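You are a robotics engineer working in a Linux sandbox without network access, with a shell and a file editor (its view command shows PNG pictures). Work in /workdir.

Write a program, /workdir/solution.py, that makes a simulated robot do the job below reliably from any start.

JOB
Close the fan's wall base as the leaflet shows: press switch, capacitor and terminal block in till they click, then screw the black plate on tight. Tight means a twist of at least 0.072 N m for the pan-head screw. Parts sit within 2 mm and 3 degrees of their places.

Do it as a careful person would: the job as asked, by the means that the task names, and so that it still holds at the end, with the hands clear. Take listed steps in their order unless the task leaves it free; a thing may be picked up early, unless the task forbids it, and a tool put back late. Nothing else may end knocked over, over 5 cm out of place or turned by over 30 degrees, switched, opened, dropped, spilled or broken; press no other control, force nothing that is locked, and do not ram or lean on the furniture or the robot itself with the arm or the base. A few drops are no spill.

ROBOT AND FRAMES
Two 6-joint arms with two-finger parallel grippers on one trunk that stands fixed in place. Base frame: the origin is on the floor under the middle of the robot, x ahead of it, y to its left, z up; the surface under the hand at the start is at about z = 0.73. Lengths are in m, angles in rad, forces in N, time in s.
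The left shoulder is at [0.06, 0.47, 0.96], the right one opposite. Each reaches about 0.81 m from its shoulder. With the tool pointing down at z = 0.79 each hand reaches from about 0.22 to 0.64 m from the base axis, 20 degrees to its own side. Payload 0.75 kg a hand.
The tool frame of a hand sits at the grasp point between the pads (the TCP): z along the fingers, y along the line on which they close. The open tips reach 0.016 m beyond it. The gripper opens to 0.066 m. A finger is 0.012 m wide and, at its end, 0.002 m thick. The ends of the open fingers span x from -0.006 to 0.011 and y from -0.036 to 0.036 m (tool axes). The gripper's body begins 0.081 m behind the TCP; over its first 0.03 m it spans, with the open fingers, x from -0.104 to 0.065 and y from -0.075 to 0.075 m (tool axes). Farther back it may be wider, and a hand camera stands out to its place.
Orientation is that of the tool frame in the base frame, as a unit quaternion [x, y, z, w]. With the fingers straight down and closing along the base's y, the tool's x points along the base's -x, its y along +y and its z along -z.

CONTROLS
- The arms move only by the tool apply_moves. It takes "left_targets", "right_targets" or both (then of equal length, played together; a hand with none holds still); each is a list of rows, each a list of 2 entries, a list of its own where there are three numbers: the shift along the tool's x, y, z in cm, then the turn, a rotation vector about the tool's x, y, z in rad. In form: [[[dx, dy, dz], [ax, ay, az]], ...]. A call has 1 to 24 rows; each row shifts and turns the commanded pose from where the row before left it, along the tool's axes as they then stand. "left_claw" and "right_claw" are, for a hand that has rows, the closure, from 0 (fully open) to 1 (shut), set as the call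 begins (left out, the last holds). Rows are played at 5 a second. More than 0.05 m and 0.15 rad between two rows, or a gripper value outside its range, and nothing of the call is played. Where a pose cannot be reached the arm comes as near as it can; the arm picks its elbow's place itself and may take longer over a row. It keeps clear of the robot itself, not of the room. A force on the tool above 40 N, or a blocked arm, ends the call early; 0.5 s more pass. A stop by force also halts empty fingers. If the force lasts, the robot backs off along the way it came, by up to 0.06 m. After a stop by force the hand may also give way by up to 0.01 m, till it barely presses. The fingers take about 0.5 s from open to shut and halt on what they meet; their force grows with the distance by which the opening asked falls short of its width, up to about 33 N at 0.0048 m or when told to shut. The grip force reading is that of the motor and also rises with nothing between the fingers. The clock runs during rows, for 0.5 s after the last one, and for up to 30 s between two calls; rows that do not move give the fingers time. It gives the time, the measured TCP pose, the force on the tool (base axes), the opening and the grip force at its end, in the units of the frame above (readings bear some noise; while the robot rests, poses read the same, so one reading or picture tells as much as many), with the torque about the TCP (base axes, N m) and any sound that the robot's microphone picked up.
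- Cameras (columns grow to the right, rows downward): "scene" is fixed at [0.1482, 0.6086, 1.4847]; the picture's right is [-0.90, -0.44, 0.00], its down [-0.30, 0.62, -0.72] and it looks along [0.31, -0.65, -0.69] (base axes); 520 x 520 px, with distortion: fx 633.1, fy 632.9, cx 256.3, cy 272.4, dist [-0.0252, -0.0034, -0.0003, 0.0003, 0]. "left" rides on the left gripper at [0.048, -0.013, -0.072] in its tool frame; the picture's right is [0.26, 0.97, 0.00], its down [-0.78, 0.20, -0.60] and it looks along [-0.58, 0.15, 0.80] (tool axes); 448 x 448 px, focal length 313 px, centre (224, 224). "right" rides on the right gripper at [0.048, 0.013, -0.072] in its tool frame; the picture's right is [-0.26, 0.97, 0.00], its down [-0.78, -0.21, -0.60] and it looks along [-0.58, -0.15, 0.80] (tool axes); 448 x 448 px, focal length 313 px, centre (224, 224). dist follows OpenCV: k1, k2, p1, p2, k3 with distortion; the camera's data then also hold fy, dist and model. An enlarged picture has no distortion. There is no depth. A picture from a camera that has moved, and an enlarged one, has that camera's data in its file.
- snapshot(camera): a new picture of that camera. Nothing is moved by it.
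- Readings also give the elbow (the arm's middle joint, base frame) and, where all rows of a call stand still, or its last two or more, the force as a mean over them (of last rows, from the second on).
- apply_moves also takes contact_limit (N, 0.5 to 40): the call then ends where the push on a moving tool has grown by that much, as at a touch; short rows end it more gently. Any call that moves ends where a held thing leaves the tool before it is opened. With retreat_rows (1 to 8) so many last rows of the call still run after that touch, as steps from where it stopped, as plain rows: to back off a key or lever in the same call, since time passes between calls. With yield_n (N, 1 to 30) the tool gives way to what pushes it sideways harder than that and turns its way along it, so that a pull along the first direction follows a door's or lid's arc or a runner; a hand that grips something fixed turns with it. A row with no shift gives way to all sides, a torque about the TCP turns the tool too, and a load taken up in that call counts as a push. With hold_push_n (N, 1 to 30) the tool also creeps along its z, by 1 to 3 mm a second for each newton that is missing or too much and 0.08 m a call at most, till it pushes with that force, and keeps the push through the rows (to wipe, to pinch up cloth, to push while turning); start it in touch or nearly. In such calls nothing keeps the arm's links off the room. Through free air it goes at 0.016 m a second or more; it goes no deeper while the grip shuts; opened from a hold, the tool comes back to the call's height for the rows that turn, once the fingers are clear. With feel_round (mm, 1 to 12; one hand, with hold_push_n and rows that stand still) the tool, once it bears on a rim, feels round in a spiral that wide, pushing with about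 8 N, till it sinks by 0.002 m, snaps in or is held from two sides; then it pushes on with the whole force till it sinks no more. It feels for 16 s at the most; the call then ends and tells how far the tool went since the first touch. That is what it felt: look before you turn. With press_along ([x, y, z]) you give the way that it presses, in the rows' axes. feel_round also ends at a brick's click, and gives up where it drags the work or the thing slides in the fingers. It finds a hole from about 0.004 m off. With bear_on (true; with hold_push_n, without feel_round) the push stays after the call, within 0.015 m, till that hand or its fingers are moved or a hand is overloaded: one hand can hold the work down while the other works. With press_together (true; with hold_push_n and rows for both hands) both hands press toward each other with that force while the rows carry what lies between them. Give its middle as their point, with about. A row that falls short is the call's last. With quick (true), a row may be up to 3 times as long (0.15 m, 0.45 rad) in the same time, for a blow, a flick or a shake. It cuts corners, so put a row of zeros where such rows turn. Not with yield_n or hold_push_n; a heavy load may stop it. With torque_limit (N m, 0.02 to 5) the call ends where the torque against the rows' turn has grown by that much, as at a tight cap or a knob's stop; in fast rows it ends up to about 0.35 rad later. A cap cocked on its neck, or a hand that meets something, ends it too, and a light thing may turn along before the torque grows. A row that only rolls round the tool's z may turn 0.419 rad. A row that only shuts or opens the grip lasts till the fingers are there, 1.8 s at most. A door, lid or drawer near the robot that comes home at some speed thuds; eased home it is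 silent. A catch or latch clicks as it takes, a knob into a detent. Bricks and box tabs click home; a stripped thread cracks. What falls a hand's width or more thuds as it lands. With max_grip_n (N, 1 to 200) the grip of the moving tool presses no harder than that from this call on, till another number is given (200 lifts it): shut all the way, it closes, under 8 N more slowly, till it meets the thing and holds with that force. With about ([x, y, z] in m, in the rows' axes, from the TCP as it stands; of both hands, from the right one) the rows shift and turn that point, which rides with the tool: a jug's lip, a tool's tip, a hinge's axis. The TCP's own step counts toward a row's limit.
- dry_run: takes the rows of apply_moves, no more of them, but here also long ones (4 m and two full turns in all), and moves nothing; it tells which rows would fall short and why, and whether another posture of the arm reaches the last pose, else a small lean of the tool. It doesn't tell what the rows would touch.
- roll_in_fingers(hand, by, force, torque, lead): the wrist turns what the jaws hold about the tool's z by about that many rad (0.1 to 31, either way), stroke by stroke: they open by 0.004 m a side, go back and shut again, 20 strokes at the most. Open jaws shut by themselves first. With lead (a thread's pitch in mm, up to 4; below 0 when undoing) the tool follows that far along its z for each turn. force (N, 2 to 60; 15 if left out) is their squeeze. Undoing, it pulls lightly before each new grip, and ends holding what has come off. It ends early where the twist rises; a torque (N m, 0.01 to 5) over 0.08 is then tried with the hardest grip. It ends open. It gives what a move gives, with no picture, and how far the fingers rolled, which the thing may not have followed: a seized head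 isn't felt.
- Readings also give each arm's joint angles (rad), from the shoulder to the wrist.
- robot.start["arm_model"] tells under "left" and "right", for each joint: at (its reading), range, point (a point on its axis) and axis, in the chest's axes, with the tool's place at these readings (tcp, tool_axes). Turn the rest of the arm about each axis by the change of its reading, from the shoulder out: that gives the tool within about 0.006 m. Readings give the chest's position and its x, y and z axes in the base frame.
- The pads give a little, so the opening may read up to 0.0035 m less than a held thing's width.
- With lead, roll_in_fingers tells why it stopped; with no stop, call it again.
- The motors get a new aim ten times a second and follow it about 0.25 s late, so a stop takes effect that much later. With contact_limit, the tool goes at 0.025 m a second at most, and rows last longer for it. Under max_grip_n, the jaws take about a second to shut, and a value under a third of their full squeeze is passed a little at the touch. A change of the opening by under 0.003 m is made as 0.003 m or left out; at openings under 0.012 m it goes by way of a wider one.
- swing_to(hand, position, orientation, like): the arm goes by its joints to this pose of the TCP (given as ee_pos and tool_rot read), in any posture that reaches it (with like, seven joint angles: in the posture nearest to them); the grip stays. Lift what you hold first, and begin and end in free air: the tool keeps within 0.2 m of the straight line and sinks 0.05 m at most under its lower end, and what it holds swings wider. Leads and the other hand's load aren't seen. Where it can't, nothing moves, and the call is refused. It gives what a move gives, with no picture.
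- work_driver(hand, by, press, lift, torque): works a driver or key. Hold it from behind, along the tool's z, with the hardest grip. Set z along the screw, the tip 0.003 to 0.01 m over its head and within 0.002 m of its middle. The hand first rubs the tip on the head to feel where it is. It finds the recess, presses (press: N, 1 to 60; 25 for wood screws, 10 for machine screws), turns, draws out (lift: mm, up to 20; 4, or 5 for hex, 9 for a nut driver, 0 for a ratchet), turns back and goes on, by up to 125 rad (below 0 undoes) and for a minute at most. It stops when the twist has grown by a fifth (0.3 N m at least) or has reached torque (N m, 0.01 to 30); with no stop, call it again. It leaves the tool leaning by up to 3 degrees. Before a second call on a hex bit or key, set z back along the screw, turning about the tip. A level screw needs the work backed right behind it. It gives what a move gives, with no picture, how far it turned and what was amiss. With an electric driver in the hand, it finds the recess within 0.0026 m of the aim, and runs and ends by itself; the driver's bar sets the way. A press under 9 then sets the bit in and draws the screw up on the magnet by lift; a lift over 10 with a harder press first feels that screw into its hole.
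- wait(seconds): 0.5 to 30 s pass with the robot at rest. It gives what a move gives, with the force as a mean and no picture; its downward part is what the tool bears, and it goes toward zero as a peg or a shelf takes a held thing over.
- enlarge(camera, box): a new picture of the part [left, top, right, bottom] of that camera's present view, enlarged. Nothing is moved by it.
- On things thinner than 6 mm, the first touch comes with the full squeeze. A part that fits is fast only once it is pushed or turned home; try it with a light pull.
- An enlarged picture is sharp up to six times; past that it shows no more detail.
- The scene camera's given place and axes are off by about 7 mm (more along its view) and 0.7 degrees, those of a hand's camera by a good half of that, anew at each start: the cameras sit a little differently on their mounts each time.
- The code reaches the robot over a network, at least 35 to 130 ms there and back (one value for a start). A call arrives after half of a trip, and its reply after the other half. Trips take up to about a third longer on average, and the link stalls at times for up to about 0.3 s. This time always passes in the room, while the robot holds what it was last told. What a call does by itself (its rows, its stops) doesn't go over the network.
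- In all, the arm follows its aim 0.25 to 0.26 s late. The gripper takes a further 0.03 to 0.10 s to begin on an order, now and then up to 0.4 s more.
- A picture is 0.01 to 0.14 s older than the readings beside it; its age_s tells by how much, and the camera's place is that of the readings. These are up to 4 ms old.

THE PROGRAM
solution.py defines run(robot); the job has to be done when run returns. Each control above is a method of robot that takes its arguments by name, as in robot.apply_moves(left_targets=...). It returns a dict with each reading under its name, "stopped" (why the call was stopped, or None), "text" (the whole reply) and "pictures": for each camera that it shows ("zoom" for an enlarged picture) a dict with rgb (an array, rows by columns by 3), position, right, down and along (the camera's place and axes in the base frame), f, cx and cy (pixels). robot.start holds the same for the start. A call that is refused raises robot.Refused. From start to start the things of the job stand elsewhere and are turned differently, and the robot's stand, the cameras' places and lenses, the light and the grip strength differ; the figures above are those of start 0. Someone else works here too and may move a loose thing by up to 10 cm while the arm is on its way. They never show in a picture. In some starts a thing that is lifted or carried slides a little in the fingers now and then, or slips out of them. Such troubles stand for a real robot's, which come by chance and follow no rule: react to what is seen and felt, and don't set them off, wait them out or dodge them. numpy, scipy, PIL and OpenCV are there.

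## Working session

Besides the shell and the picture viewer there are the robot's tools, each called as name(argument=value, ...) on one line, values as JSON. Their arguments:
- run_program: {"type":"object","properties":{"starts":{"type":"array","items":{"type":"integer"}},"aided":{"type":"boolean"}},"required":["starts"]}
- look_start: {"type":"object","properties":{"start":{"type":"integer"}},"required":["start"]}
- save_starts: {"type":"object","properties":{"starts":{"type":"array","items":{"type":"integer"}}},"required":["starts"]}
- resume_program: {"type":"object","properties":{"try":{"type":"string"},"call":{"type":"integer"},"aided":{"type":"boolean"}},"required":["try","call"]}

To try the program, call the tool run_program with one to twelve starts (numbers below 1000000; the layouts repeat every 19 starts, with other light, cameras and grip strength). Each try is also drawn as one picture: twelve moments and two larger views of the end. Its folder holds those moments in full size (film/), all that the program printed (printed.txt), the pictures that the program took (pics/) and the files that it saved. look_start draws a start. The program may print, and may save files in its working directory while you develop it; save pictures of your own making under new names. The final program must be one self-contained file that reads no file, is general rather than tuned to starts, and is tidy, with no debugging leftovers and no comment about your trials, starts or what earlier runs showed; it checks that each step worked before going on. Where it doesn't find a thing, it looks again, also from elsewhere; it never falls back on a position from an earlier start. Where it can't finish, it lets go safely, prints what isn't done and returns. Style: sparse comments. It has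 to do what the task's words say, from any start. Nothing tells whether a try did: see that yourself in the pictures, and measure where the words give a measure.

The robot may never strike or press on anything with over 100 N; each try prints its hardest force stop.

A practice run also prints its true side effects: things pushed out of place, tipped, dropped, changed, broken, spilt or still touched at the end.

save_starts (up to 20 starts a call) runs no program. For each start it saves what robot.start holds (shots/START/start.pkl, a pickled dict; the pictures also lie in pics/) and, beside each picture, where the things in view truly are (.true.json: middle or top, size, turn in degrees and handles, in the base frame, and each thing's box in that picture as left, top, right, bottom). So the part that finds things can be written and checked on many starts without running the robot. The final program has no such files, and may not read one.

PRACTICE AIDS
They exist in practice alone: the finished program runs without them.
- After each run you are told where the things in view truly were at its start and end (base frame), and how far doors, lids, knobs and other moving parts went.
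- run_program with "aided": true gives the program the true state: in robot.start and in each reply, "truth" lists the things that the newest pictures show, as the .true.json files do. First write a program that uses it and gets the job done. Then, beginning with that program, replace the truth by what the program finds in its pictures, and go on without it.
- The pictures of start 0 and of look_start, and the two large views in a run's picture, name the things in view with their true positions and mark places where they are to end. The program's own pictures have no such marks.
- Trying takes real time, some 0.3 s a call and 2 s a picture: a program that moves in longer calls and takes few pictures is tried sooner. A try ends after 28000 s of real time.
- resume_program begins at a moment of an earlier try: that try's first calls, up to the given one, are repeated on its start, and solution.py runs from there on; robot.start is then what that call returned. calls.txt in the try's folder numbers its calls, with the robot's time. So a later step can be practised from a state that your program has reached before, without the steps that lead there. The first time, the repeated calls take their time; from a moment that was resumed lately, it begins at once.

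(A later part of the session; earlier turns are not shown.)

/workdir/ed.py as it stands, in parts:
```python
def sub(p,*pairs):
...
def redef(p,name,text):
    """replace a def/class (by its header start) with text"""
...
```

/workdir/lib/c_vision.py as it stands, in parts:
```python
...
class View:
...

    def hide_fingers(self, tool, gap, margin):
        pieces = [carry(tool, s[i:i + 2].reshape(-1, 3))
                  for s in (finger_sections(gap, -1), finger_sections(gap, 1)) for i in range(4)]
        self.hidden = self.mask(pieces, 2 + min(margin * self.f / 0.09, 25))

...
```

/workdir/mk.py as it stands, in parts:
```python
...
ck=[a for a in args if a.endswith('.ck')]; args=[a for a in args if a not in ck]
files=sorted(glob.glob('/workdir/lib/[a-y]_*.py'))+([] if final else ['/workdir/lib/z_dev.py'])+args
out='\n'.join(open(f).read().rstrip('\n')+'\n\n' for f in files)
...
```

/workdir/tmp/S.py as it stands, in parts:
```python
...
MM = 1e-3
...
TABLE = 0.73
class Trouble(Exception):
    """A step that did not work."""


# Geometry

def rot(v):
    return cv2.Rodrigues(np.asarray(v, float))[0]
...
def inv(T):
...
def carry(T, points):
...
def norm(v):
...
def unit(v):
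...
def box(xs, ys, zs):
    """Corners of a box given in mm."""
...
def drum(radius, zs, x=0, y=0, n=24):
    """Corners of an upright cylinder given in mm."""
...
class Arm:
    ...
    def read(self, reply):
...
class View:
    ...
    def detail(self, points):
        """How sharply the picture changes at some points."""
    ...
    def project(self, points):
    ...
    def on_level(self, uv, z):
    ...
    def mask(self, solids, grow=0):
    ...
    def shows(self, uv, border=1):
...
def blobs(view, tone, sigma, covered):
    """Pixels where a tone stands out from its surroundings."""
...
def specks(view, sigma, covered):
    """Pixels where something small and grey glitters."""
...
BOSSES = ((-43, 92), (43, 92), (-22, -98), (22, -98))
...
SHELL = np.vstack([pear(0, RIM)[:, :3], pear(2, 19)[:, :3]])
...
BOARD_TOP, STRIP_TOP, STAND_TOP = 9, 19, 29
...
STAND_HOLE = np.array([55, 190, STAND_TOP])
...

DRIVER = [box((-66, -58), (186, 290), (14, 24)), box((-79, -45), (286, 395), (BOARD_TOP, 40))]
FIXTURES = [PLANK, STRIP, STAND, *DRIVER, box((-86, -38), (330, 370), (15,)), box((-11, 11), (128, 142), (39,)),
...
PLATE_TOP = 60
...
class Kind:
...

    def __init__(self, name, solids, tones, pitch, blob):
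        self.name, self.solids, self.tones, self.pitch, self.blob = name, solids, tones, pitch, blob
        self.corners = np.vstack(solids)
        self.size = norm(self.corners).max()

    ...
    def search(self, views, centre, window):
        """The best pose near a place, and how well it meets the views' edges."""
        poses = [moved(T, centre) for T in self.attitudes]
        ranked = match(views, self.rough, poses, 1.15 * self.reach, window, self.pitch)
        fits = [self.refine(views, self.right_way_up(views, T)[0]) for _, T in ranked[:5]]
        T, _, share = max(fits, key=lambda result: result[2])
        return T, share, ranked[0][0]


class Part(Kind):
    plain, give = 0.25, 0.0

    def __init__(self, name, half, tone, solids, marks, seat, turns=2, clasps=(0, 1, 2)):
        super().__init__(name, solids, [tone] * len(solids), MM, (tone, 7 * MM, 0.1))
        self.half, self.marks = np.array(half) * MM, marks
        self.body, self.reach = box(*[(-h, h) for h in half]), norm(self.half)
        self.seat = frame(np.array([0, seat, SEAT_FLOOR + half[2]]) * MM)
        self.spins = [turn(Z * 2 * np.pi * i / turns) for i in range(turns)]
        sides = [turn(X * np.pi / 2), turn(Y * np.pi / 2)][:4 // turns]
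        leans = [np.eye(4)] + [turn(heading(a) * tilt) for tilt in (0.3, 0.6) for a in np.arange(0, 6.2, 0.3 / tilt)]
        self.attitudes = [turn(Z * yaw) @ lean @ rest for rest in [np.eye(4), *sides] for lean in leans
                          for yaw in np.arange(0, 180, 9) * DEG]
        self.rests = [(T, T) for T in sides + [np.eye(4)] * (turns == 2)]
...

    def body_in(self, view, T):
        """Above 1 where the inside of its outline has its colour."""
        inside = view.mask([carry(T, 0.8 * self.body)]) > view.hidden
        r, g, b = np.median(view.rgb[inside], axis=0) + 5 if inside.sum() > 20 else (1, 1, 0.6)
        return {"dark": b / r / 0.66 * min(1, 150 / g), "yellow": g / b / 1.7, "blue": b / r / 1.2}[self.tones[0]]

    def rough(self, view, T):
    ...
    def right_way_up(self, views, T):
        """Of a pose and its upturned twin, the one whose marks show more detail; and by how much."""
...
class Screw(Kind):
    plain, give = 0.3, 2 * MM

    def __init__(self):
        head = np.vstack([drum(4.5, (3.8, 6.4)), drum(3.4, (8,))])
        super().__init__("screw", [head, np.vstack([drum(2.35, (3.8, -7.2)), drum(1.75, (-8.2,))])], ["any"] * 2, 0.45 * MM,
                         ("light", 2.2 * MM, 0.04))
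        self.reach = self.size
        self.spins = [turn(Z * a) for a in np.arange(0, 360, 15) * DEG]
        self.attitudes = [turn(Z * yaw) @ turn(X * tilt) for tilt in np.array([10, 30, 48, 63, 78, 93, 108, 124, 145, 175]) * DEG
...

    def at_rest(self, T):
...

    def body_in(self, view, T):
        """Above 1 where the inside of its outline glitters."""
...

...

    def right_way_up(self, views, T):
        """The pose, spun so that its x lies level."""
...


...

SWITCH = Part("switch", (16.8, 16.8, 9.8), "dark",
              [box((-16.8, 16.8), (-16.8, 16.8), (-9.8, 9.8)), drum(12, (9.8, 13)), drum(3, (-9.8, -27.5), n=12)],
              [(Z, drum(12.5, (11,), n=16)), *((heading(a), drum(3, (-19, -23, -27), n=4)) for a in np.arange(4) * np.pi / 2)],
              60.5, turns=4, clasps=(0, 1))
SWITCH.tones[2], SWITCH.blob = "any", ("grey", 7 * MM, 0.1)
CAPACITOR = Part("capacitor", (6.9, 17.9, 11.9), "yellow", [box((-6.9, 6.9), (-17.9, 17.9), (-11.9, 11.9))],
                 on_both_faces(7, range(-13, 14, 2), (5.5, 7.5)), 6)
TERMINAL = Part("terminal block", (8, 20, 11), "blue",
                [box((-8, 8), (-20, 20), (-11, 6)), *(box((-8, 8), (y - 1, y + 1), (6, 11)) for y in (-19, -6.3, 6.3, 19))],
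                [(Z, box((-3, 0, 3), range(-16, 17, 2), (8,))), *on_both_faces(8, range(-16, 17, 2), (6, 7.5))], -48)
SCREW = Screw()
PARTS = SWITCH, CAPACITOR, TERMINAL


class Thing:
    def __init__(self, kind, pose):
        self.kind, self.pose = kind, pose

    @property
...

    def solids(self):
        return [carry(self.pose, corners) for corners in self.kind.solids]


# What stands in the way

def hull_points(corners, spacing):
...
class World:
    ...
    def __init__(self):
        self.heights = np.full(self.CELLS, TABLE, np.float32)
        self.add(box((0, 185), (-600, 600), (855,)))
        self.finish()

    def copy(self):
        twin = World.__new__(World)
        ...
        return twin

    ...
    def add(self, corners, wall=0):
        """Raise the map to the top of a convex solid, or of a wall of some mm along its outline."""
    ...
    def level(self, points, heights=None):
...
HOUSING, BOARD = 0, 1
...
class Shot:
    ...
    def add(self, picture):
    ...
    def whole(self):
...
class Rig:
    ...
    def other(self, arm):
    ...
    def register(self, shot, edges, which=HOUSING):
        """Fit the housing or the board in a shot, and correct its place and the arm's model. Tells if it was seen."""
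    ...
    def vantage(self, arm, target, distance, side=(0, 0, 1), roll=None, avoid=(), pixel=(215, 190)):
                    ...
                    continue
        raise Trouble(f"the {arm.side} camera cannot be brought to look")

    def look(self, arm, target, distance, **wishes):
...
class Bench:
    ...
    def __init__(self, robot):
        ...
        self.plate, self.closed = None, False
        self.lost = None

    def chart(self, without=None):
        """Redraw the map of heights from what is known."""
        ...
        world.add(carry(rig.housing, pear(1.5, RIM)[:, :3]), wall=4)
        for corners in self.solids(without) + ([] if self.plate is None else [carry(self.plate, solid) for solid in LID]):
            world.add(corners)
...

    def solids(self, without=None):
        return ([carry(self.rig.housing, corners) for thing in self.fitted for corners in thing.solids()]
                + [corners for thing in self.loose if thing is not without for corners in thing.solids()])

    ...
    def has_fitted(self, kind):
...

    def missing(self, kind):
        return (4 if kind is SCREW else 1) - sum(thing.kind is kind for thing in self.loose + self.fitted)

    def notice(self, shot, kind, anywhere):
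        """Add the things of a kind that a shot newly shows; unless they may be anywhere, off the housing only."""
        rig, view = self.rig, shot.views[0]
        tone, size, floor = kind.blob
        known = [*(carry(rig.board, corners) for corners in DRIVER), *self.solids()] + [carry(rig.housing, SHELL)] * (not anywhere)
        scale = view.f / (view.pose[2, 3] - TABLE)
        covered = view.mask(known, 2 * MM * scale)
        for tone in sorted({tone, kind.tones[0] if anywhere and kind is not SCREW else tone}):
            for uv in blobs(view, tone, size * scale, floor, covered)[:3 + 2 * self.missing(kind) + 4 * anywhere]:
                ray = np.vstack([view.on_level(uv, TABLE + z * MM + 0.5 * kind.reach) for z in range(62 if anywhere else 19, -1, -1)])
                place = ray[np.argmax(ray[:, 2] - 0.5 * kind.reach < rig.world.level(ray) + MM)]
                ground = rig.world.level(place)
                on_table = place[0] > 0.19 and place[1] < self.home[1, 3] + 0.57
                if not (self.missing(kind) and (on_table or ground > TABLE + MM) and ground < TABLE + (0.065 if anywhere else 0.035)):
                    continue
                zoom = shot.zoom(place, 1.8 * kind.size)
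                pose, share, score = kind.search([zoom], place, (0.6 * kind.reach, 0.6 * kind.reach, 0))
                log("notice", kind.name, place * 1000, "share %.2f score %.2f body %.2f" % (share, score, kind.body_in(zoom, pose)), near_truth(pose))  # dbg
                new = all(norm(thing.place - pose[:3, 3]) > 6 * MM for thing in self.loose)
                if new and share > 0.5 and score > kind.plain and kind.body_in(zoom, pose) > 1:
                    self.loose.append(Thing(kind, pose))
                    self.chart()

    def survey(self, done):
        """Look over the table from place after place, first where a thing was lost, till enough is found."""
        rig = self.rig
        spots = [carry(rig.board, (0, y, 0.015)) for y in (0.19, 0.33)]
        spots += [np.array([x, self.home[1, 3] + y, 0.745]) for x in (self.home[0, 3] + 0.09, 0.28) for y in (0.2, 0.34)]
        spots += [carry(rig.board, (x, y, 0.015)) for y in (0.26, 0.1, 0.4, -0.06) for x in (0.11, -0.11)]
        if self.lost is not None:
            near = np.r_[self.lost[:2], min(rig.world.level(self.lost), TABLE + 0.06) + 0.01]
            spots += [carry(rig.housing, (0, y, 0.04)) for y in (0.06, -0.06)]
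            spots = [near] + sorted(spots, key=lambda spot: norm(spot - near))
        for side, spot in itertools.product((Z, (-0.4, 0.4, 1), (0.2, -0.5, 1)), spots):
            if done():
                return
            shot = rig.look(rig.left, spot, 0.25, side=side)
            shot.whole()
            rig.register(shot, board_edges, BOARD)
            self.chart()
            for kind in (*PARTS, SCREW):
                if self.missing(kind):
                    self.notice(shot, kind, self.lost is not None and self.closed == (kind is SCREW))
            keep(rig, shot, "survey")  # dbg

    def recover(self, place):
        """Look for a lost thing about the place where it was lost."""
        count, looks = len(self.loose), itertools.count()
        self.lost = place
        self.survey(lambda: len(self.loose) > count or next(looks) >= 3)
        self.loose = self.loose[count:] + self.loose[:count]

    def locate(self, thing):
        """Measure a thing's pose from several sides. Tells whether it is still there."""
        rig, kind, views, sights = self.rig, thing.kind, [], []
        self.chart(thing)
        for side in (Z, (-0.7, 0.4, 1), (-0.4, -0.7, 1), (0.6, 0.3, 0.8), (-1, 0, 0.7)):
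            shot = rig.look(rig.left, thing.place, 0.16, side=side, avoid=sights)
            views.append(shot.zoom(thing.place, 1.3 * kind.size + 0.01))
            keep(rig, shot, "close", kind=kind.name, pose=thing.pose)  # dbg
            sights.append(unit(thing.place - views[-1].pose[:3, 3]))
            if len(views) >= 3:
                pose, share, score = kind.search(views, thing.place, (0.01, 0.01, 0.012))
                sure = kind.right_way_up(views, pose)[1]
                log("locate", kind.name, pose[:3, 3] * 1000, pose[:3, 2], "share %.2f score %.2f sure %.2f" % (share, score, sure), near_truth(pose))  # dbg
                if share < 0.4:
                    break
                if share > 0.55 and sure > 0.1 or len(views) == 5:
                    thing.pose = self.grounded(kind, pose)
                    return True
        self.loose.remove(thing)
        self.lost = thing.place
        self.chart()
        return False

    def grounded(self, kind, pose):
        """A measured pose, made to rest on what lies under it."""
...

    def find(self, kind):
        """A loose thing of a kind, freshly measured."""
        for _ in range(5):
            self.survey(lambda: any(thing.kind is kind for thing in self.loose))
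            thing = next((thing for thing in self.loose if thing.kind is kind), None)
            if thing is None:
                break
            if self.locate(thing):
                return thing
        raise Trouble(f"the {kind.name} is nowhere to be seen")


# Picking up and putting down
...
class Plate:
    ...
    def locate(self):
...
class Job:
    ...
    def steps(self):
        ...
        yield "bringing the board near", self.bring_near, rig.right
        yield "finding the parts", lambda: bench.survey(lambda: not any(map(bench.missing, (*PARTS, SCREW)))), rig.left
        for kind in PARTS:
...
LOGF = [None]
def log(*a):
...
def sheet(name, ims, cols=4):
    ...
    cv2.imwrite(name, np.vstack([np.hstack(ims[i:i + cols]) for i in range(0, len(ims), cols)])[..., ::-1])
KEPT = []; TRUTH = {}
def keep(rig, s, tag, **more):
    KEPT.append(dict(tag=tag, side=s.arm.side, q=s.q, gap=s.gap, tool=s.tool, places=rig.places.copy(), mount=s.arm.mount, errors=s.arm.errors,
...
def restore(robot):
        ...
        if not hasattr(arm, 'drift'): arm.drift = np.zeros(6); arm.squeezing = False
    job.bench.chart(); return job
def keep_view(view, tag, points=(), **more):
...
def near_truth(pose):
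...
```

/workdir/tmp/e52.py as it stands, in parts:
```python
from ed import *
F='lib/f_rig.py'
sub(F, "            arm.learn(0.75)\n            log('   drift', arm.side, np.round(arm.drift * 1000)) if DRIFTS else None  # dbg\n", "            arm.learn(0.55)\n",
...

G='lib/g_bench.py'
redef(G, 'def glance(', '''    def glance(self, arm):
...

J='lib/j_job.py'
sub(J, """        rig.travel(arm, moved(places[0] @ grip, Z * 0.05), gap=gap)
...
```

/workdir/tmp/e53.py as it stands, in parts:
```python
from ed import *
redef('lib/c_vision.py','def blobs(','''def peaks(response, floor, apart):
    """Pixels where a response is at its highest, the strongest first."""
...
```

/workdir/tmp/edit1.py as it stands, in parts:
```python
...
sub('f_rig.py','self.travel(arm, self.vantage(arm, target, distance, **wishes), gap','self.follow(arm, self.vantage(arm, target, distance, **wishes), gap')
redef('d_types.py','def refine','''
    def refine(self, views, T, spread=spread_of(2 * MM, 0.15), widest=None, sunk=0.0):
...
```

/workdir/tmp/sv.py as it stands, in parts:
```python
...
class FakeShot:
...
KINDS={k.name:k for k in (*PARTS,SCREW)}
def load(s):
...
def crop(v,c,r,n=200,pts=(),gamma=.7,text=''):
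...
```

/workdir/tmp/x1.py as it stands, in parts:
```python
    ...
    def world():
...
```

```bash
cd /workdir && cp -r lib lib_bak_053 && cat > tmp/e54.py <<'E'
from ed import *
sub('d_types.py',
'''    def __init__(self, name, solids, tones, pitch, blob):
        self.name, self.solids, self.tones, self.pitch, self.blob = name, solids, tones, pitch, blob''',
'''    def __init__(self, name, solids, tones, pitch):
        self.name, self.solids, self.tones, self.pitch = name, solids, tones, pitch''',
'''    plain, give = 0.25, 0.0

    def __init__(self, name, half, tone, solids, marks, seat, turns=2, clasps=(0, 1, 2)):
        super().__init__(name, solids, [tone] * len(solids), MM, (tone, 7 * MM, 0.1))
        self.half, self.marks = np.array(half) * MM, marks''',
'''    give = 0.0

    def __init__(self, name, half, tone, hue, solids, marks, seat, turns=2, clasps=(0, 1, 2)):
        super().__init__(name, solids, [tone] * len(solids), MM)
        self.half, self.hue, self.marks = np.array(half) * MM, hue, marks''',
'''    plain, give = 0.3, 2 * MM
''','''    give = 2 * MM
''',
'''["any"] * 2, 0.45 * MM,
                         ("light", 2.2 * MM, 0.04))''','''["any"] * 2, 0.45 * MM)''',
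'''(16.8, 16.8, 9.8), "dark",''','''(16.8, 16.8, 9.8), "dark", (0.64, 1.35),''',
'''SWITCH.tones[2], SWITCH.blob = "any", ("grey", 7 * MM, 0.1)''','''SWITCH.tones[2] = "any"''',
'''(6.9, 17.9, 11.9), "yellow", [''','''(6.9, 17.9, 11.9), "yellow", (0, 0.38), [''',
'''(8, 20, 11), "blue",''','''(8, 20, 11), "blue", (1.5, 9),''',
'''    def body_in(self, view, T):
        """Above 1 where the inside of its outline has its colour."""
        inside = view.mask([carry(T, 0.8 * self.body)]) > view.hidden
        r, g, b = np.median(view.rgb[inside], axis=0) + 5 if inside.sum() > 20 else (1, 1, 0.6)
        return {"dark": b / r / 0.66 * min(1, 150 / g), "yellow": g / b / 1.7, "blue": b / r / 1.2}[self.tones[0]]
''','''    def hints(self, view, scale, covered):
        """Pixels where it may lie."""
        tones = ("grey", "dark") if self.tones[0] == "dark" else self.tones[:1]
        return np.vstack([blobs(view, tone, 7 * MM * scale, covered)[:4] for tone in tones])

    def likeness(self, view, T):
        """Above 1 where the inside of its outline has its ratio of blue to red."""
        r, _, b = view.rgb[view.mask([carry(T, self.body)]) > view.hidden].T + 5
        return ((b > self.hue[0] * r) & (b < self.hue[1] * r) & (b < 230)).sum() / (len(r) + 20) / 0.3
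''',
'''    def body_in(self, view, T):
        """Above 1 where the inside of its outline glitters."""
        points = carry(T, np.outer(np.arange(-6, 7), Z * MM))
        return np.percentile(view.detail(points) * view.shows(view.project(points)), 30) / 0.17
''','''    def hints(self, view, scale, covered):
        return specks(view, 2.5 * MM * scale, covered)[:8]

    def likeness(self, view, T):
        """Above 1 where the inside of its outline glitters."""
        points = carry(T, np.outer(np.arange(-6, 7), Z * MM))
        return np.percentile(view.detail(points) * view.shows(view.project(points)), 30) / 0.2
''',
'''        T, _, share = max(fits, key=lambda result: result[2])
        return T, share, ranked[0][0]''','''        T, _, share = max(fits, key=lambda result: result[2])
        return T, share''',
'''    def __init__(self, kind, pose):
        self.kind, self.pose = kind, pose
''','''    def __init__(self, kind, pose, plain=1.0):
        self.kind, self.pose, self.plain = kind, pose, plain
''')
sub('d_things.py','''DRIVER = [''','''HOLES = [drum(3, (STRIP_TOP,), -5, 195 + 40 * i) for i in range(4)] + [drum(4, (STAND_TOP,), *STAND_HOLE[:2])]
DRIVER = [''')
sub('g_bench.py','''        self.lost = None

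''','''        self.lost, self.refuted = None, []

''')
redef('g_bench.py','def missing(','''    def first(self, kind):
        return next((thing for thing in self.loose if thing.kind is kind), None)
''')
redef('g_bench.py','def notice(','''    def notice(self, shot, kind, anywhere):
        """Add the things of a kind that a shot newly shows; unless they may be anywhere, off the housing only."""
        rig, view = self.rig, shot.views[0]
        known = [carry(rig.board, corners) for corners in DRIVER + HOLES] + self.solids()
        known += [carry(rig.housing, drum(3, (PLATE_TOP,), *boss)) for boss in BOSSES] if anywhere else [carry(rig.housing, SHELL)]
        scale = view.f / (view.pose[2, 3] - TABLE)
        x, y, _ = view.on_level(np.dstack(np.meshgrid(*[range(view.size)] * 2)), TABLE + 0.01).transpose(2, 0, 1)
        covered = view.mask(known, 2 * MM * scale) | (x < 0.2) | (x > self.home[0, 3] + 0.27) | (y > self.home[1, 3] + 0.59)
        for uv in kind.hints(view, scale, covered):
            ray = np.vstack([view.on_level(uv, TABLE + z * MM + 0.5 * kind.reach) for z in range(62 if anywhere else 19, -1, -1)])
            place = ray[np.argmax(ray[:, 2] - 0.5 * kind.reach < rig.world.level(ray) + MM)]
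            if any(norm(thing.place - place) < thing.kind.reach for thing in self.loose):
                continue
            zoom, window = shot.zoom(place, 1.8 * kind.size), max(0.6 * kind.reach, 9 * MM)
            pose, share = kind.search([zoom], place, (window, window, 0))
            shown, likeness = zoom.shows(zoom.project(carry(pose, kind.corners))).mean(), kind.likeness(zoom, pose)
            log("notice", kind.name, place * 1000, "share %.2f shown %.2f likeness %.2f" % (share, shown, likeness), near_truth(pose))  # dbg
            earlier = self.loose + [thing for thing in self.refuted if thing.kind is kind]
            if share > 0.6 and shown > 0.8 and likeness > 1 and all(norm(thing.place - pose[:3, 3]) > 8 * MM for thing in earlier):
                self.loose.append(Thing(kind, pose, share * min(likeness, 1.5)))
''')
redef('g_bench.py','def survey(','''    def survey(self, done):
        """Look over the table from place after place, first where a thing was lost, till done(looks) holds."""
        rig, count = self.rig, len(self.loose)
        spots = [carry(rig.board, (0, y, 0.015)) for y in (0.19, 0.33)]
        spots += [np.array([x, self.home[1, 3] + y, 0.745]) for x in (self.home[0, 3] + 0.09, 0.28) for y in (0.2, 0.34)]
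        spots += [carry(rig.board, (x, y, 0.015)) for y in (0.26, 0.1, 0.4, -0.06) for x in (0.11, -0.11)]
        if self.lost is not None:
            near = np.r_[self.lost[:2], min(rig.world.level(self.lost), TABLE + 0.06) + 0.01]
            spots += [carry(rig.housing, (0, y, 0.04)) for y in (0.06, -0.06)]
            spots = [near] + sorted(spots, key=lambda spot: norm(spot - near))
        for looks, (side, spot) in enumerate(itertools.product((Z, (-0.4, 0.4, 1), (0.2, -0.5, 1)), spots)):
            if done(looks):
                break
            if looks == len(spots):
                self.refuted = []
            try:
                shot = rig.look(rig.left, spot, 0.25, side=side)
            except OutOfReach:
                continue
            shot.whole()
            rig.register(shot, board_edges, BOARD)
            for kind in (CAPACITOR, TERMINAL, SWITCH, SCREW):
                if kind is SCREW or not self.has_fitted(kind):
                    self.chart()
                    self.notice(shot, kind, self.lost is not None and self.closed == (kind is SCREW))
            keep(rig, shot, "survey")  # dbg
        self.loose = sorted(self.loose[count:], key=lambda thing: -thing.plain) + self.loose[:count]
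        self.chart()
''')
redef('g_bench.py','def recover(','''    def recover(self, place):
        """Look for a lost thing about the place where it was lost."""
        count, self.lost = len(self.loose), place
        self.survey(lambda looks: len(self.loose) > count or looks >= 4)
''')
redef('g_bench.py','def locate(','''    def locate(self, thing):
        """Measure a thing's pose from several sides. Tells whether it is still there."""
        rig, kind, views, sights = self.rig, thing.kind, [], []
        self.chart(thing)
        for side in (Z, (-0.7, 0.4, 1), (-0.4, -0.7, 1), (0.6, 0.3, 0.8), (-1, 0, 0.7)):
            shot = rig.look(rig.left, thing.place, 0.16, side=side, avoid=sights)
            views.append(shot.zoom(thing.place, 1.3 * kind.size + 0.01))
            keep(rig, shot, "close", kind=kind.name, pose=thing.pose)  # dbg
            sights.append(unit(thing.place - views[-1].pose[:3, 3]))
            if len(views) >= 3:
                pose, share = kind.search(views, thing.place, (0.01, 0.01, 0.012))
                sure, likeness = kind.right_way_up(views, pose)[1], np.median([kind.likeness(view, pose) for view in views])
                log("locate", kind.name, pose[:3, 3] * 1000, pose[:3, 2], "share %.2f likeness %.2f sure %.2f" % (share, likeness, sure), near_truth(pose))  # dbg
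                if share < 0.4 or likeness < 0.7:
                    break
                if share > 0.55 and sure > 0.2 or len(views) == 5:
                    thing.pose = self.grounded(kind, pose)
                    return True
        self.loose.remove(thing)
        self.refuted.append(thing)
        return False
''')
redef('g_bench.py','def find(','''    def find(self, kind):
        """A loose thing of a kind, freshly measured."""
        for _ in range(8):
            self.survey(lambda _: self.first(kind))
            thing = self.first(kind)
            if thing is None:
                break
            if self.locate(thing):
                return thing
            self.recover(thing.place)
        raise Trouble(f"the {kind.name} is nowhere to be seen")
''')
sub('a_geom.py','''    """A step that did not work."""
''','''    """A step that did not work."""


class OutOfReach(Trouble):
    """An arm cannot get to a place."""
''')
sub('f_rig.py','''raise Trouble(f"the {arm.side} camera cannot be brought to look")''','''raise OutOfReach(f"the {arm.side} camera cannot be brought to look")''')
sub('j_job.py','''lambda: bench.survey(lambda: not any(map(bench.missing, (*PARTS, SCREW)))), rig.left''','''lambda: bench.survey(lambda looks: looks >= 6 and all(map(bench.first, PARTS))), rig.left''')
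sub('z_dev.py','''    job.bench.chart(); return job''','''    job.bench.refuted = getattr(job.bench, 'refuted', [])
    job.bench.chart(); return job''')
E
PYTHONPATH=. python tmp/e54.py && OUT=tmp/S.py python mk.py && python chk.py tmp/S.py && cat > tmp/t56.py <<'E'
from sv import *
LOGF[0]=open('/dev/null','w'); cv2.setNumThreads(1)
for s in range(int(sys.argv[1]),19,2):
    job,shots,things=load(s); rig,bench=job.rig,job.bench; t0=time.time()
    for si,d in enumerate(shots):
        sh=FakeShot(d,rig.left); rig.places=d['places']
        for kind in (CAPACITOR,TERMINAL,SWITCH,SCREW):
            bench.chart(); bench.notice(sh,kind,False)
    used=set(); msg=[]
    for th in sorted(bench.loose,key=lambda t:-t.plain):
        dd=[norm(t['place']-th.place) if t['kind'] is th.kind else 1 for t in things]; i=int(np.argmin(dd))
        if dd[i]>.03: msg.append('FALSE %s %s %.2f'%(th.kind.name,(th.place*1000).astype(int),th.plain))
        elif i in used: msg.append('DUP %s %.0fmm %.2f'%(th.kind.name,dd[i]/MM,th.plain))
        else:
            used.add(i); things[i]['found']=th.pose
            if dd[i]>.012: msg.append('off %s %s %.2f'%(th.kind.name,((th.place-things[i]['place'])*1000).astype(int),th.plain))
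    msg+=['MISSED %s %s'%(t['kind'].name,(t['place']*1000).astype(int)) for i,t in enumerate(things) if i not in used]
    print(s,'%.0fs'%(time.time()-t0),msg,flush=True)
    pickle.dump([t.get('found') for t in things],open('found%d.pkl'%s,'wb'))
E
cd tmp && (OMP_NUM_THREADS=1 python t56.py 0 & OMP_NUM_THREADS=1 python t56.py 1; wait)
```

```text
1 44s ['FALSE terminal block [624 290 761] 0.99']
0 44s ['DUP screw 2mm 1.03', 'FALSE screw [485 384 744] 0.95', 'FALSE terminal block [663 278 762] 0.93', 'FALSE screw [500 211 744] 0.92', 'off switch [ 5 15 -1] 0.91', 'FALSE screw [510 216 735] 0.66']
3 38s ['FALSE terminal block [613 239 761] 0.92', 'FALSE screw [465 497 735] 0.89']
2 38s ['FALSE terminal block [671 132 761] 0.91']
4 37s ['off switch [12 -2 -3] 1.19', 'FALSE screw [549 444 734] 0.91', 'FALSE terminal block [621 182 761] 0.90']
5 41s ['FALSE screw [473 495 734] 1.00', 'FALSE screw [576 311 735] 0.99']
6 38s ['FALSE switch [411 558 745] 1.01', 'FALSE screw [440 424 744] 0.98', 'FALSE screw [594 338 753] 0.68']
7 39s []
8 39s []
9 45s []
10 47s []
11 50s []
12 45s ['FALSE switch [487 216 753] 0.88']
13 46s []
14 47s []
15 40s []
16 49s ['FALSE screw [538 179 734] 1.04', 'FALSE terminal block [668 281 761] 0.94', 'FALSE screw [484 546 735] 0.83', 'FALSE switch [545 171 744] 0.78', 'MISSED capacitor [543 173 737]']
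17 43s []
18 43s ['FALSE terminal block [574 434 743] 0.92']
```

```bash
cd /workdir && cat > tmp/e55.py <<'E'
from ed import *
sub('d_types.py','''    def solids(self):
        return [carry(self.pose, corners) for corners in self.kind.solids]''','''    def solids(self):
        return [carry(self.pose, corners) for corners in self.kind.solids]

    def covers(self, place):
        v, corners = carry(inv(self.pose), place), self.kind.corners
        return (v > corners.min(0) - 2 * MM).all() and (v < corners.max(0) + 2 * MM).all()''',
'''PARTS = SWITCH, CAPACITOR, TERMINAL
''','''PARTS = SWITCH, CAPACITOR, TERMINAL
PLAINEST_FIRST = CAPACITOR, TERMINAL, SWITCH, SCREW
''')
sub('g_bench.py','''        known = [carry(rig.board, corners) for corners in DRIVER + HOLES] + self.solids()
''','''        plainer = [thing for thing in self.loose if thing.kind in PLAINEST_FIRST[:PLAINEST_FIRST.index(kind) + 1]]
        known = [carry(rig.board, corners) for corners in DRIVER + HOLES] + self.solids(plainer)
''','''(y > self.home[1, 3] + 0.59)''','''(y > self.home[1, 3] + 0.57)''',
'''            if any(norm(thing.place - place) < thing.kind.reach for thing in self.loose):
                continue
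''','',
'''            earlier = self.loose + [thing for thing in self.refuted if thing.kind is kind]
            if share > 0.6 and shown > 0.8 and likeness > 1 and all(norm(thing.place - pose[:3, 3]) > 8 * MM for thing in earlier):
                self.loose.append(Thing(kind, pose, share * min(likeness, 1.5)))
''','''            earlier = plainer + [thing for thing in self.refuted if thing.kind is kind]
            if share > 0.62 and shown > 0.8 and likeness > 1 and not any(thing.covers(pose[:3, 3]) for thing in earlier):
                plainer.append(Thing(kind, pose, share * min(likeness, 1.5)))
                self.loose = [thing for thing in self.loose if not plainer[-1].covers(thing.place)] + plainer[-1:]
                DBG.append((plainer[-1], zoom))  # dbg
''',
'''        for corners in self.solids(without) + (''','''        for corners in self.solids([thing for thing in self.loose if thing is not without]) + (''',
'''    def solids(self, without=None):''','''    def solids(self, loose):''',
'''for thing in self.loose if thing is not without for corners in thing.solids()])''','''for thing in loose for corners in thing.solids()])''',
'''            for kind in (CAPACITOR, TERMINAL, SWITCH, SCREW):''','''            for kind in PLAINEST_FIRST:''',
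'''        rig, count = self.rig, len(self.loose)
''','''        rig, old = self.rig, list(self.loose)
''',
'''        self.loose = sorted(self.loose[count:], key=lambda thing: -thing.plain) + self.loose[:count]
''','''        self.loose.sort(key=lambda thing: 0 if thing in old else -thing.plain)
''',
'''        count, self.lost = len(self.loose), place
        self.survey(lambda looks: len(self.loose) > count or looks >= 4)''','''        old, self.lost = set(self.loose), place
        self.survey(lambda looks: set(self.loose) - old or looks >= 4)''')
sub('z_dev.py','KEPT = []; TRUTH = {}','KEPT = []; TRUTH = {}\nimport collections; DBG = collections.deque(maxlen=int(os.environ.get("NDBG", 0)))')
E
PYTHONPATH=. python tmp/e55.py && OUT=tmp/S.py python mk.py && python chk.py tmp/S.py && cd tmp && python - <<'E'
s=open('t56.py').read()
s=s.replace("for s in range(int(sys.argv[1]),19,2):","ims=[]\nfor s in range(int(sys.argv[1]),19,2):")
s=s.replace("        if dd[i]>.03: msg","        z=dict(DBG)[th]\n        if dd[i]>.012 or i in used: ims.append(crop(z,th.place,1.6*th.kind.size,200,carry(th.pose,th.kind.corners)[::2],text='%d %s %.2f'%(s,th.kind.name,th.plain)))\n        if dd[i]>.03: msg")
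s+="sheet('o%s.png'%sys.argv[1],ims,8)\n"
open('t56.py','w').write(s)
E
export NDBG=30; (OMP_NUM_THREADS=1 python t56.py 0 & OMP_NUM_THREADS=1 python t56.py 1; wait); python -c "
import cv2,numpy as np; cv2.imwrite('out.png',np.vstack([cv2.imread('o0.png'),cv2.imread('o1.png')]))"
```

```text
1 39s ['FALSE terminal block [624 290 761] 0.99', 'FALSE screw [488 203 744] 0.91']
0 41s ['DUP screw 2mm 1.03', 'FALSE screw [485 384 744] 0.95', 'FALSE screw [500 211 744] 0.92', 'FALSE screw [491 208 744] 0.85', 'MISSED switch [495 203 756]']
3 33s []
2 33s ['MISSED screw [426 392 742]']
5 33s ['FALSE screw [575 311 735] 1.05']
4 35s ['off switch [12 -2 -3] 1.19']
7 37s []
6 41s ['FALSE screw [440 424 744] 0.98', 'FALSE screw [420 400 744] 0.97', 'FALSE screw [594 338 753] 0.68']
9 44s []
8 39s []
11 53s []
10 50s []
13 46s []
12 46s ['FALSE screw [443 409 743] 1.01', 'FALSE screw [417 407 744] 0.95']
15 41s ['MISSED screw [458 430 742]']
14 44s []
17 45s []
16 51s ['off capacitor [ 6  9 22] 1.19', 'FALSE terminal block [668 281 761] 0.94', 'FALSE screw [538 185 743] 0.87']
18 48s []
```

View /workdir/tmp/out.png

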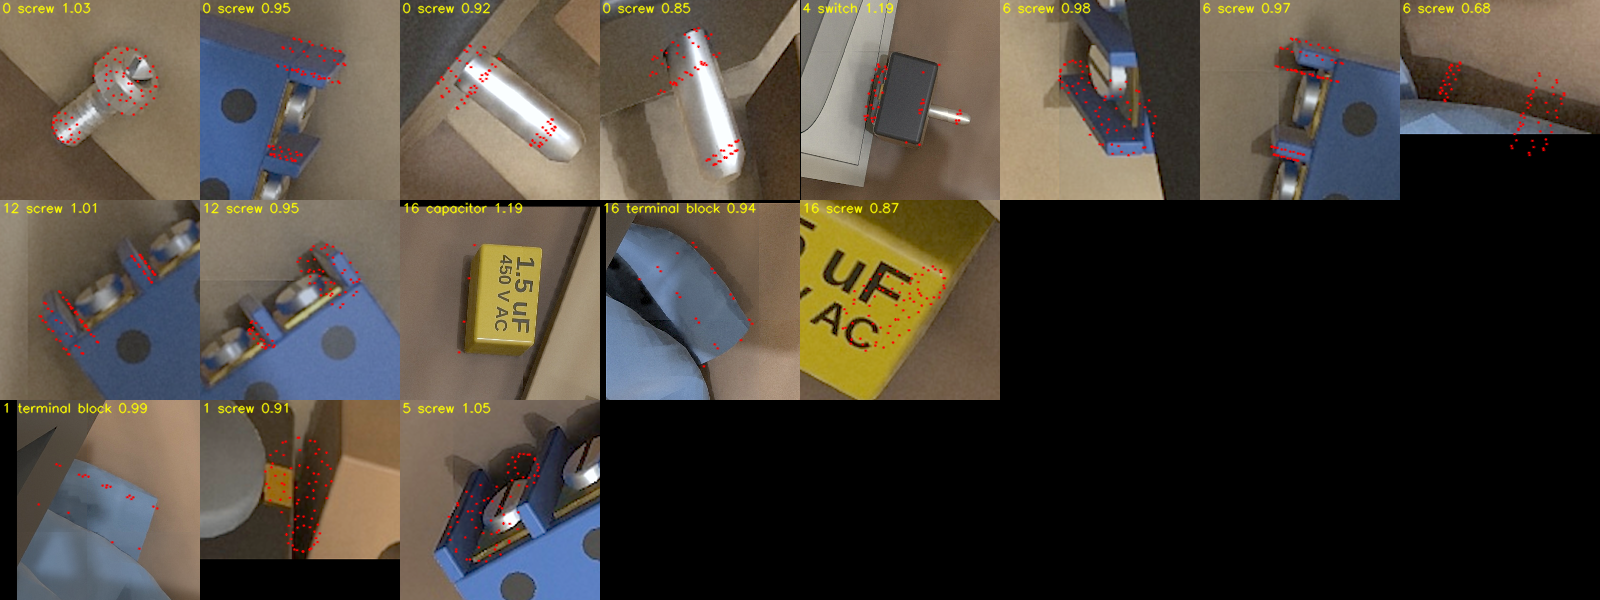

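```bash
cd /workdir && cat > tmp/e56.py <<'E'
from ed import *
sub('d_types.py','''        """Above 1 where the inside of its outline glitters."""
        points = carry(T, np.outer(np.arange(-6, 7), Z * MM))
        return np.percentile(view.detail(points) * view.shows(view.project(points)), 30) / 0.2
''','''        """Above 1 where the inside of its outline is grey and glitters."""
        points = carry(T, np.outer(np.arange(-6, 7), Z * MM))
        glitter = np.percentile(view.detail(points) * view.shows(view.project(points)), 30)
        return min(glitter / 0.2, view.coloured([carry(T, corners) for corners in self.solids], 0.5, 1.3) / 0.65)
''','''        """Above 1 where the inside of its outline has its ratio of blue to red."""
        r, _, b = view.rgb[view.mask([carry(T, self.body)]) > view.hidden].T + 5
        return ((b > self.hue[0] * r) & (b < self.hue[1] * r) & (b < 230)).sum() / (len(r) + 20) / 0.3
''','''        """Above 1 where the inside of its outline has its colour."""
        return view.coloured([carry(T, self.body)], *self.hue) / 0.3
''')
sub('c_vision.py','''    def hide_fingers(''','''    def coloured(self, solids, low, high):
        """The share of the solids' pixels whose ratio of blue to red lies in a range."""
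        r, _, b = self.rgb[self.mask(solids) > self.hidden].T + 5
        return ((b > low * r) & (b < high * r)).sum() / (len(r) + 20)

    def hide_fingers(''')
sub('g_bench.py','''        for corners in self.solids([thing for thing in self.loose if thing is not without]) + (''','''        world.ground = world.heights.copy()
        for corners in self.solids([thing for thing in self.loose if thing is not without]) + (''',
'''< rig.world.level(ray) + MM)]''','''< rig.world.level(ray, rig.world.ground) + MM)]''',
'''share > 0.62 and shown''','''share > 0.6 and shown''',
'''                if kind is SCREW or not self.has_fitted(kind):
                    self.chart()
''','''                if kind is SCREW or not self.has_fitted(kind):
''','''            rig.register(shot, board_edges, BOARD)
''','''            rig.register(shot, board_edges, BOARD)
            self.chart()
''',
'''                    thing.pose = self.grounded(kind, pose)
''','''                    thing.pose = self.grounded(kind, pose)
                    self.loose = [other for other in self.loose if other is thing or not thing.covers(other.place)]
                    self.chart(thing)
''')
redef('e_world.py','def copy(','')
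sub('e_world.py','''        self.add(box((0, 185), (-600, 600), (855,)))
''','''        self.add(box((0, 185), (-600, 600), (855,)))
        self.ground = self.heights
''')
E
PYTHONPATH=. python tmp/e56.py && OUT=tmp/S.py python mk.py && python chk.py tmp/S.py && cd tmp && cat > t57.py <<'E'
from sv import *
LOGF[0]=open('/dev/null','w'); cv2.setNumThreads(1)
for s in range(int(sys.argv[1]),19,2):
    job,shots,things=load(s); rig,bench=job.rig,job.bench; rig.places=shots[-1]['places']; out=[]
    for t in things:
        k=t['kind']; V=t['views'][:3]; t0=time.time()
        pose,share=k.search(V,t['place'],(.01,.01,.012)); sure=k.right_way_up(V,pose)[1]; like=[k.likeness(v,pose) for v in V]
        out.append(dict(s=s,kind=k.name,pose=pose,share=share,sure=sure,like=like,t=t['t'],place=t['place'],dt=time.time()-t0,ims=[crop(v,pose[:3,3],1.25*k.size,130,carry(pose,k.corners)[::3 if k is SCREW else 1]) for v in V]))
    pickle.dump(out,open('loc%d.pkl'%s,'wb'))
E
time (OMP_NUM_THREADS=1 python t57.py 0 & OMP_NUM_THREADS=1 python t57.py 1; wait); cat > t58.py <<'E'
from sv import *
L=sum([pickle.load(open('loc%d.pkl'%s,'rb')) for s in range(19)],[])
for k in KINDS.values():
    c=[d for d in L if d['kind']==k.name]
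    print(k.name,len(c),'share',np.percentile([d['share'] for d in c],[0,10,50]),'like',np.percentile([np.median(d['like']) for d in c],[0,10,50]),'sure',np.sort([d['sure'] for d in c])[:6])
    for d in c:
        tilt=np.degrees(np.arccos(d['pose'][2,2])); dz=(d['pose'][:3,3]-d['place'])*1000
        d['txt']='%d %.2f s%.2f t%d/%d'%(d['s'],d['share'],min(d['sure'],9),tilt,d['t']['tilt'])
        if abs(tilt-d['t']['tilt'])>6 or d['share']<.6 or k is SCREW and (abs(dz[2])>2.5 or abs(tilt-78)>8): print('   ',d['txt'],dz,np.round(d['like'],1))
ims=[]
for d in L:
    if d['kind']!='screw' :
        im=np.hstack(d['ims'][:2]); cv2.putText(im,d['txt'],(2,12),0,.45,(255,255,0),1,cv2.LINE_AA); ims.append((d['kind'],im))
sheet('out.png',[i for _,i in sorted(ims,key=lambda a:a[0])],7)
E
python t58.py
```

```text
switch 19 share [0.6  0.65 0.7 ] like [1.8  2.01 2.41] sure [0.14 0.26 0.26 0.35 0.4  0.42]
capacitor 19 share [0.63 0.7  0.78] like [2.45 2.78 2.94] sure [0.1  0.29 0.45 0.49 0.52 0.53]
    14 0.74 s0.29 t103/90 [ 0.05  1.56 -1.91] [3.1 3.1 3.1]
    16 0.79 s0.59 t78/90 [ 1.47 -0.79  0.19] [2.2 3.1 3. ]
    17 0.90 s0.45 t96/90 [ 2.72 -0.22 -2.31] [1.6 3.1 3. ]
terminal block 19 share [0.66 0.73 0.87] like [1.18 1.43 2.3 ] sure [0.71 0.71 0.72 0.74 0.77 0.79]
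screw 76 share [0.   0.63 0.73] like [0.1  1.19 1.42] sure [inf inf inf inf inf inf]
    1 0.69 s9.00 t71/78 [ 3.25 -2.07  0.58] [1.4 1.1 1.3]
    1 0.58 s9.00 t78/78 [ 4.13 -1.62  0.45] [1.5 1.4 1.3]
    4 0.58 s9.00 t59/78 [ 2.42 -1.6   0.67] [1.5 1.3 1. ]
    5 0.00 s9.00 t124/78 [9.57 9.57 9.6 ] [0.1 0.1 0.1]
    9 0.75 s9.00 t179/180 [ 1.19 -0.34  1.29] [0.4 1.5 1.3]
    11 0.00 s9.00 t78/78 [ 9.57  9.58 11.62] [0.1 0.1 0.1]
    13 0.60 s9.00 t78/78 [0.22 0.21 0.95] [1.5 1.5 1.5]
    14 0.25 s9.00 t70/78 [ 0.45  2.05 -2.52] [1.3 0.1 0.1]
    17 0.63 s9.00 t85/78 [ 0.45 -1.41 -1.2 ] [1.5 1.5 1.1]
    18 0.74 s9.00 t179/180 [-0.3  -2.53 -0.54] [0.6 1.5 1.4]
real	1m18.498s
user	2m26.715s
sys	0m1.110s
```

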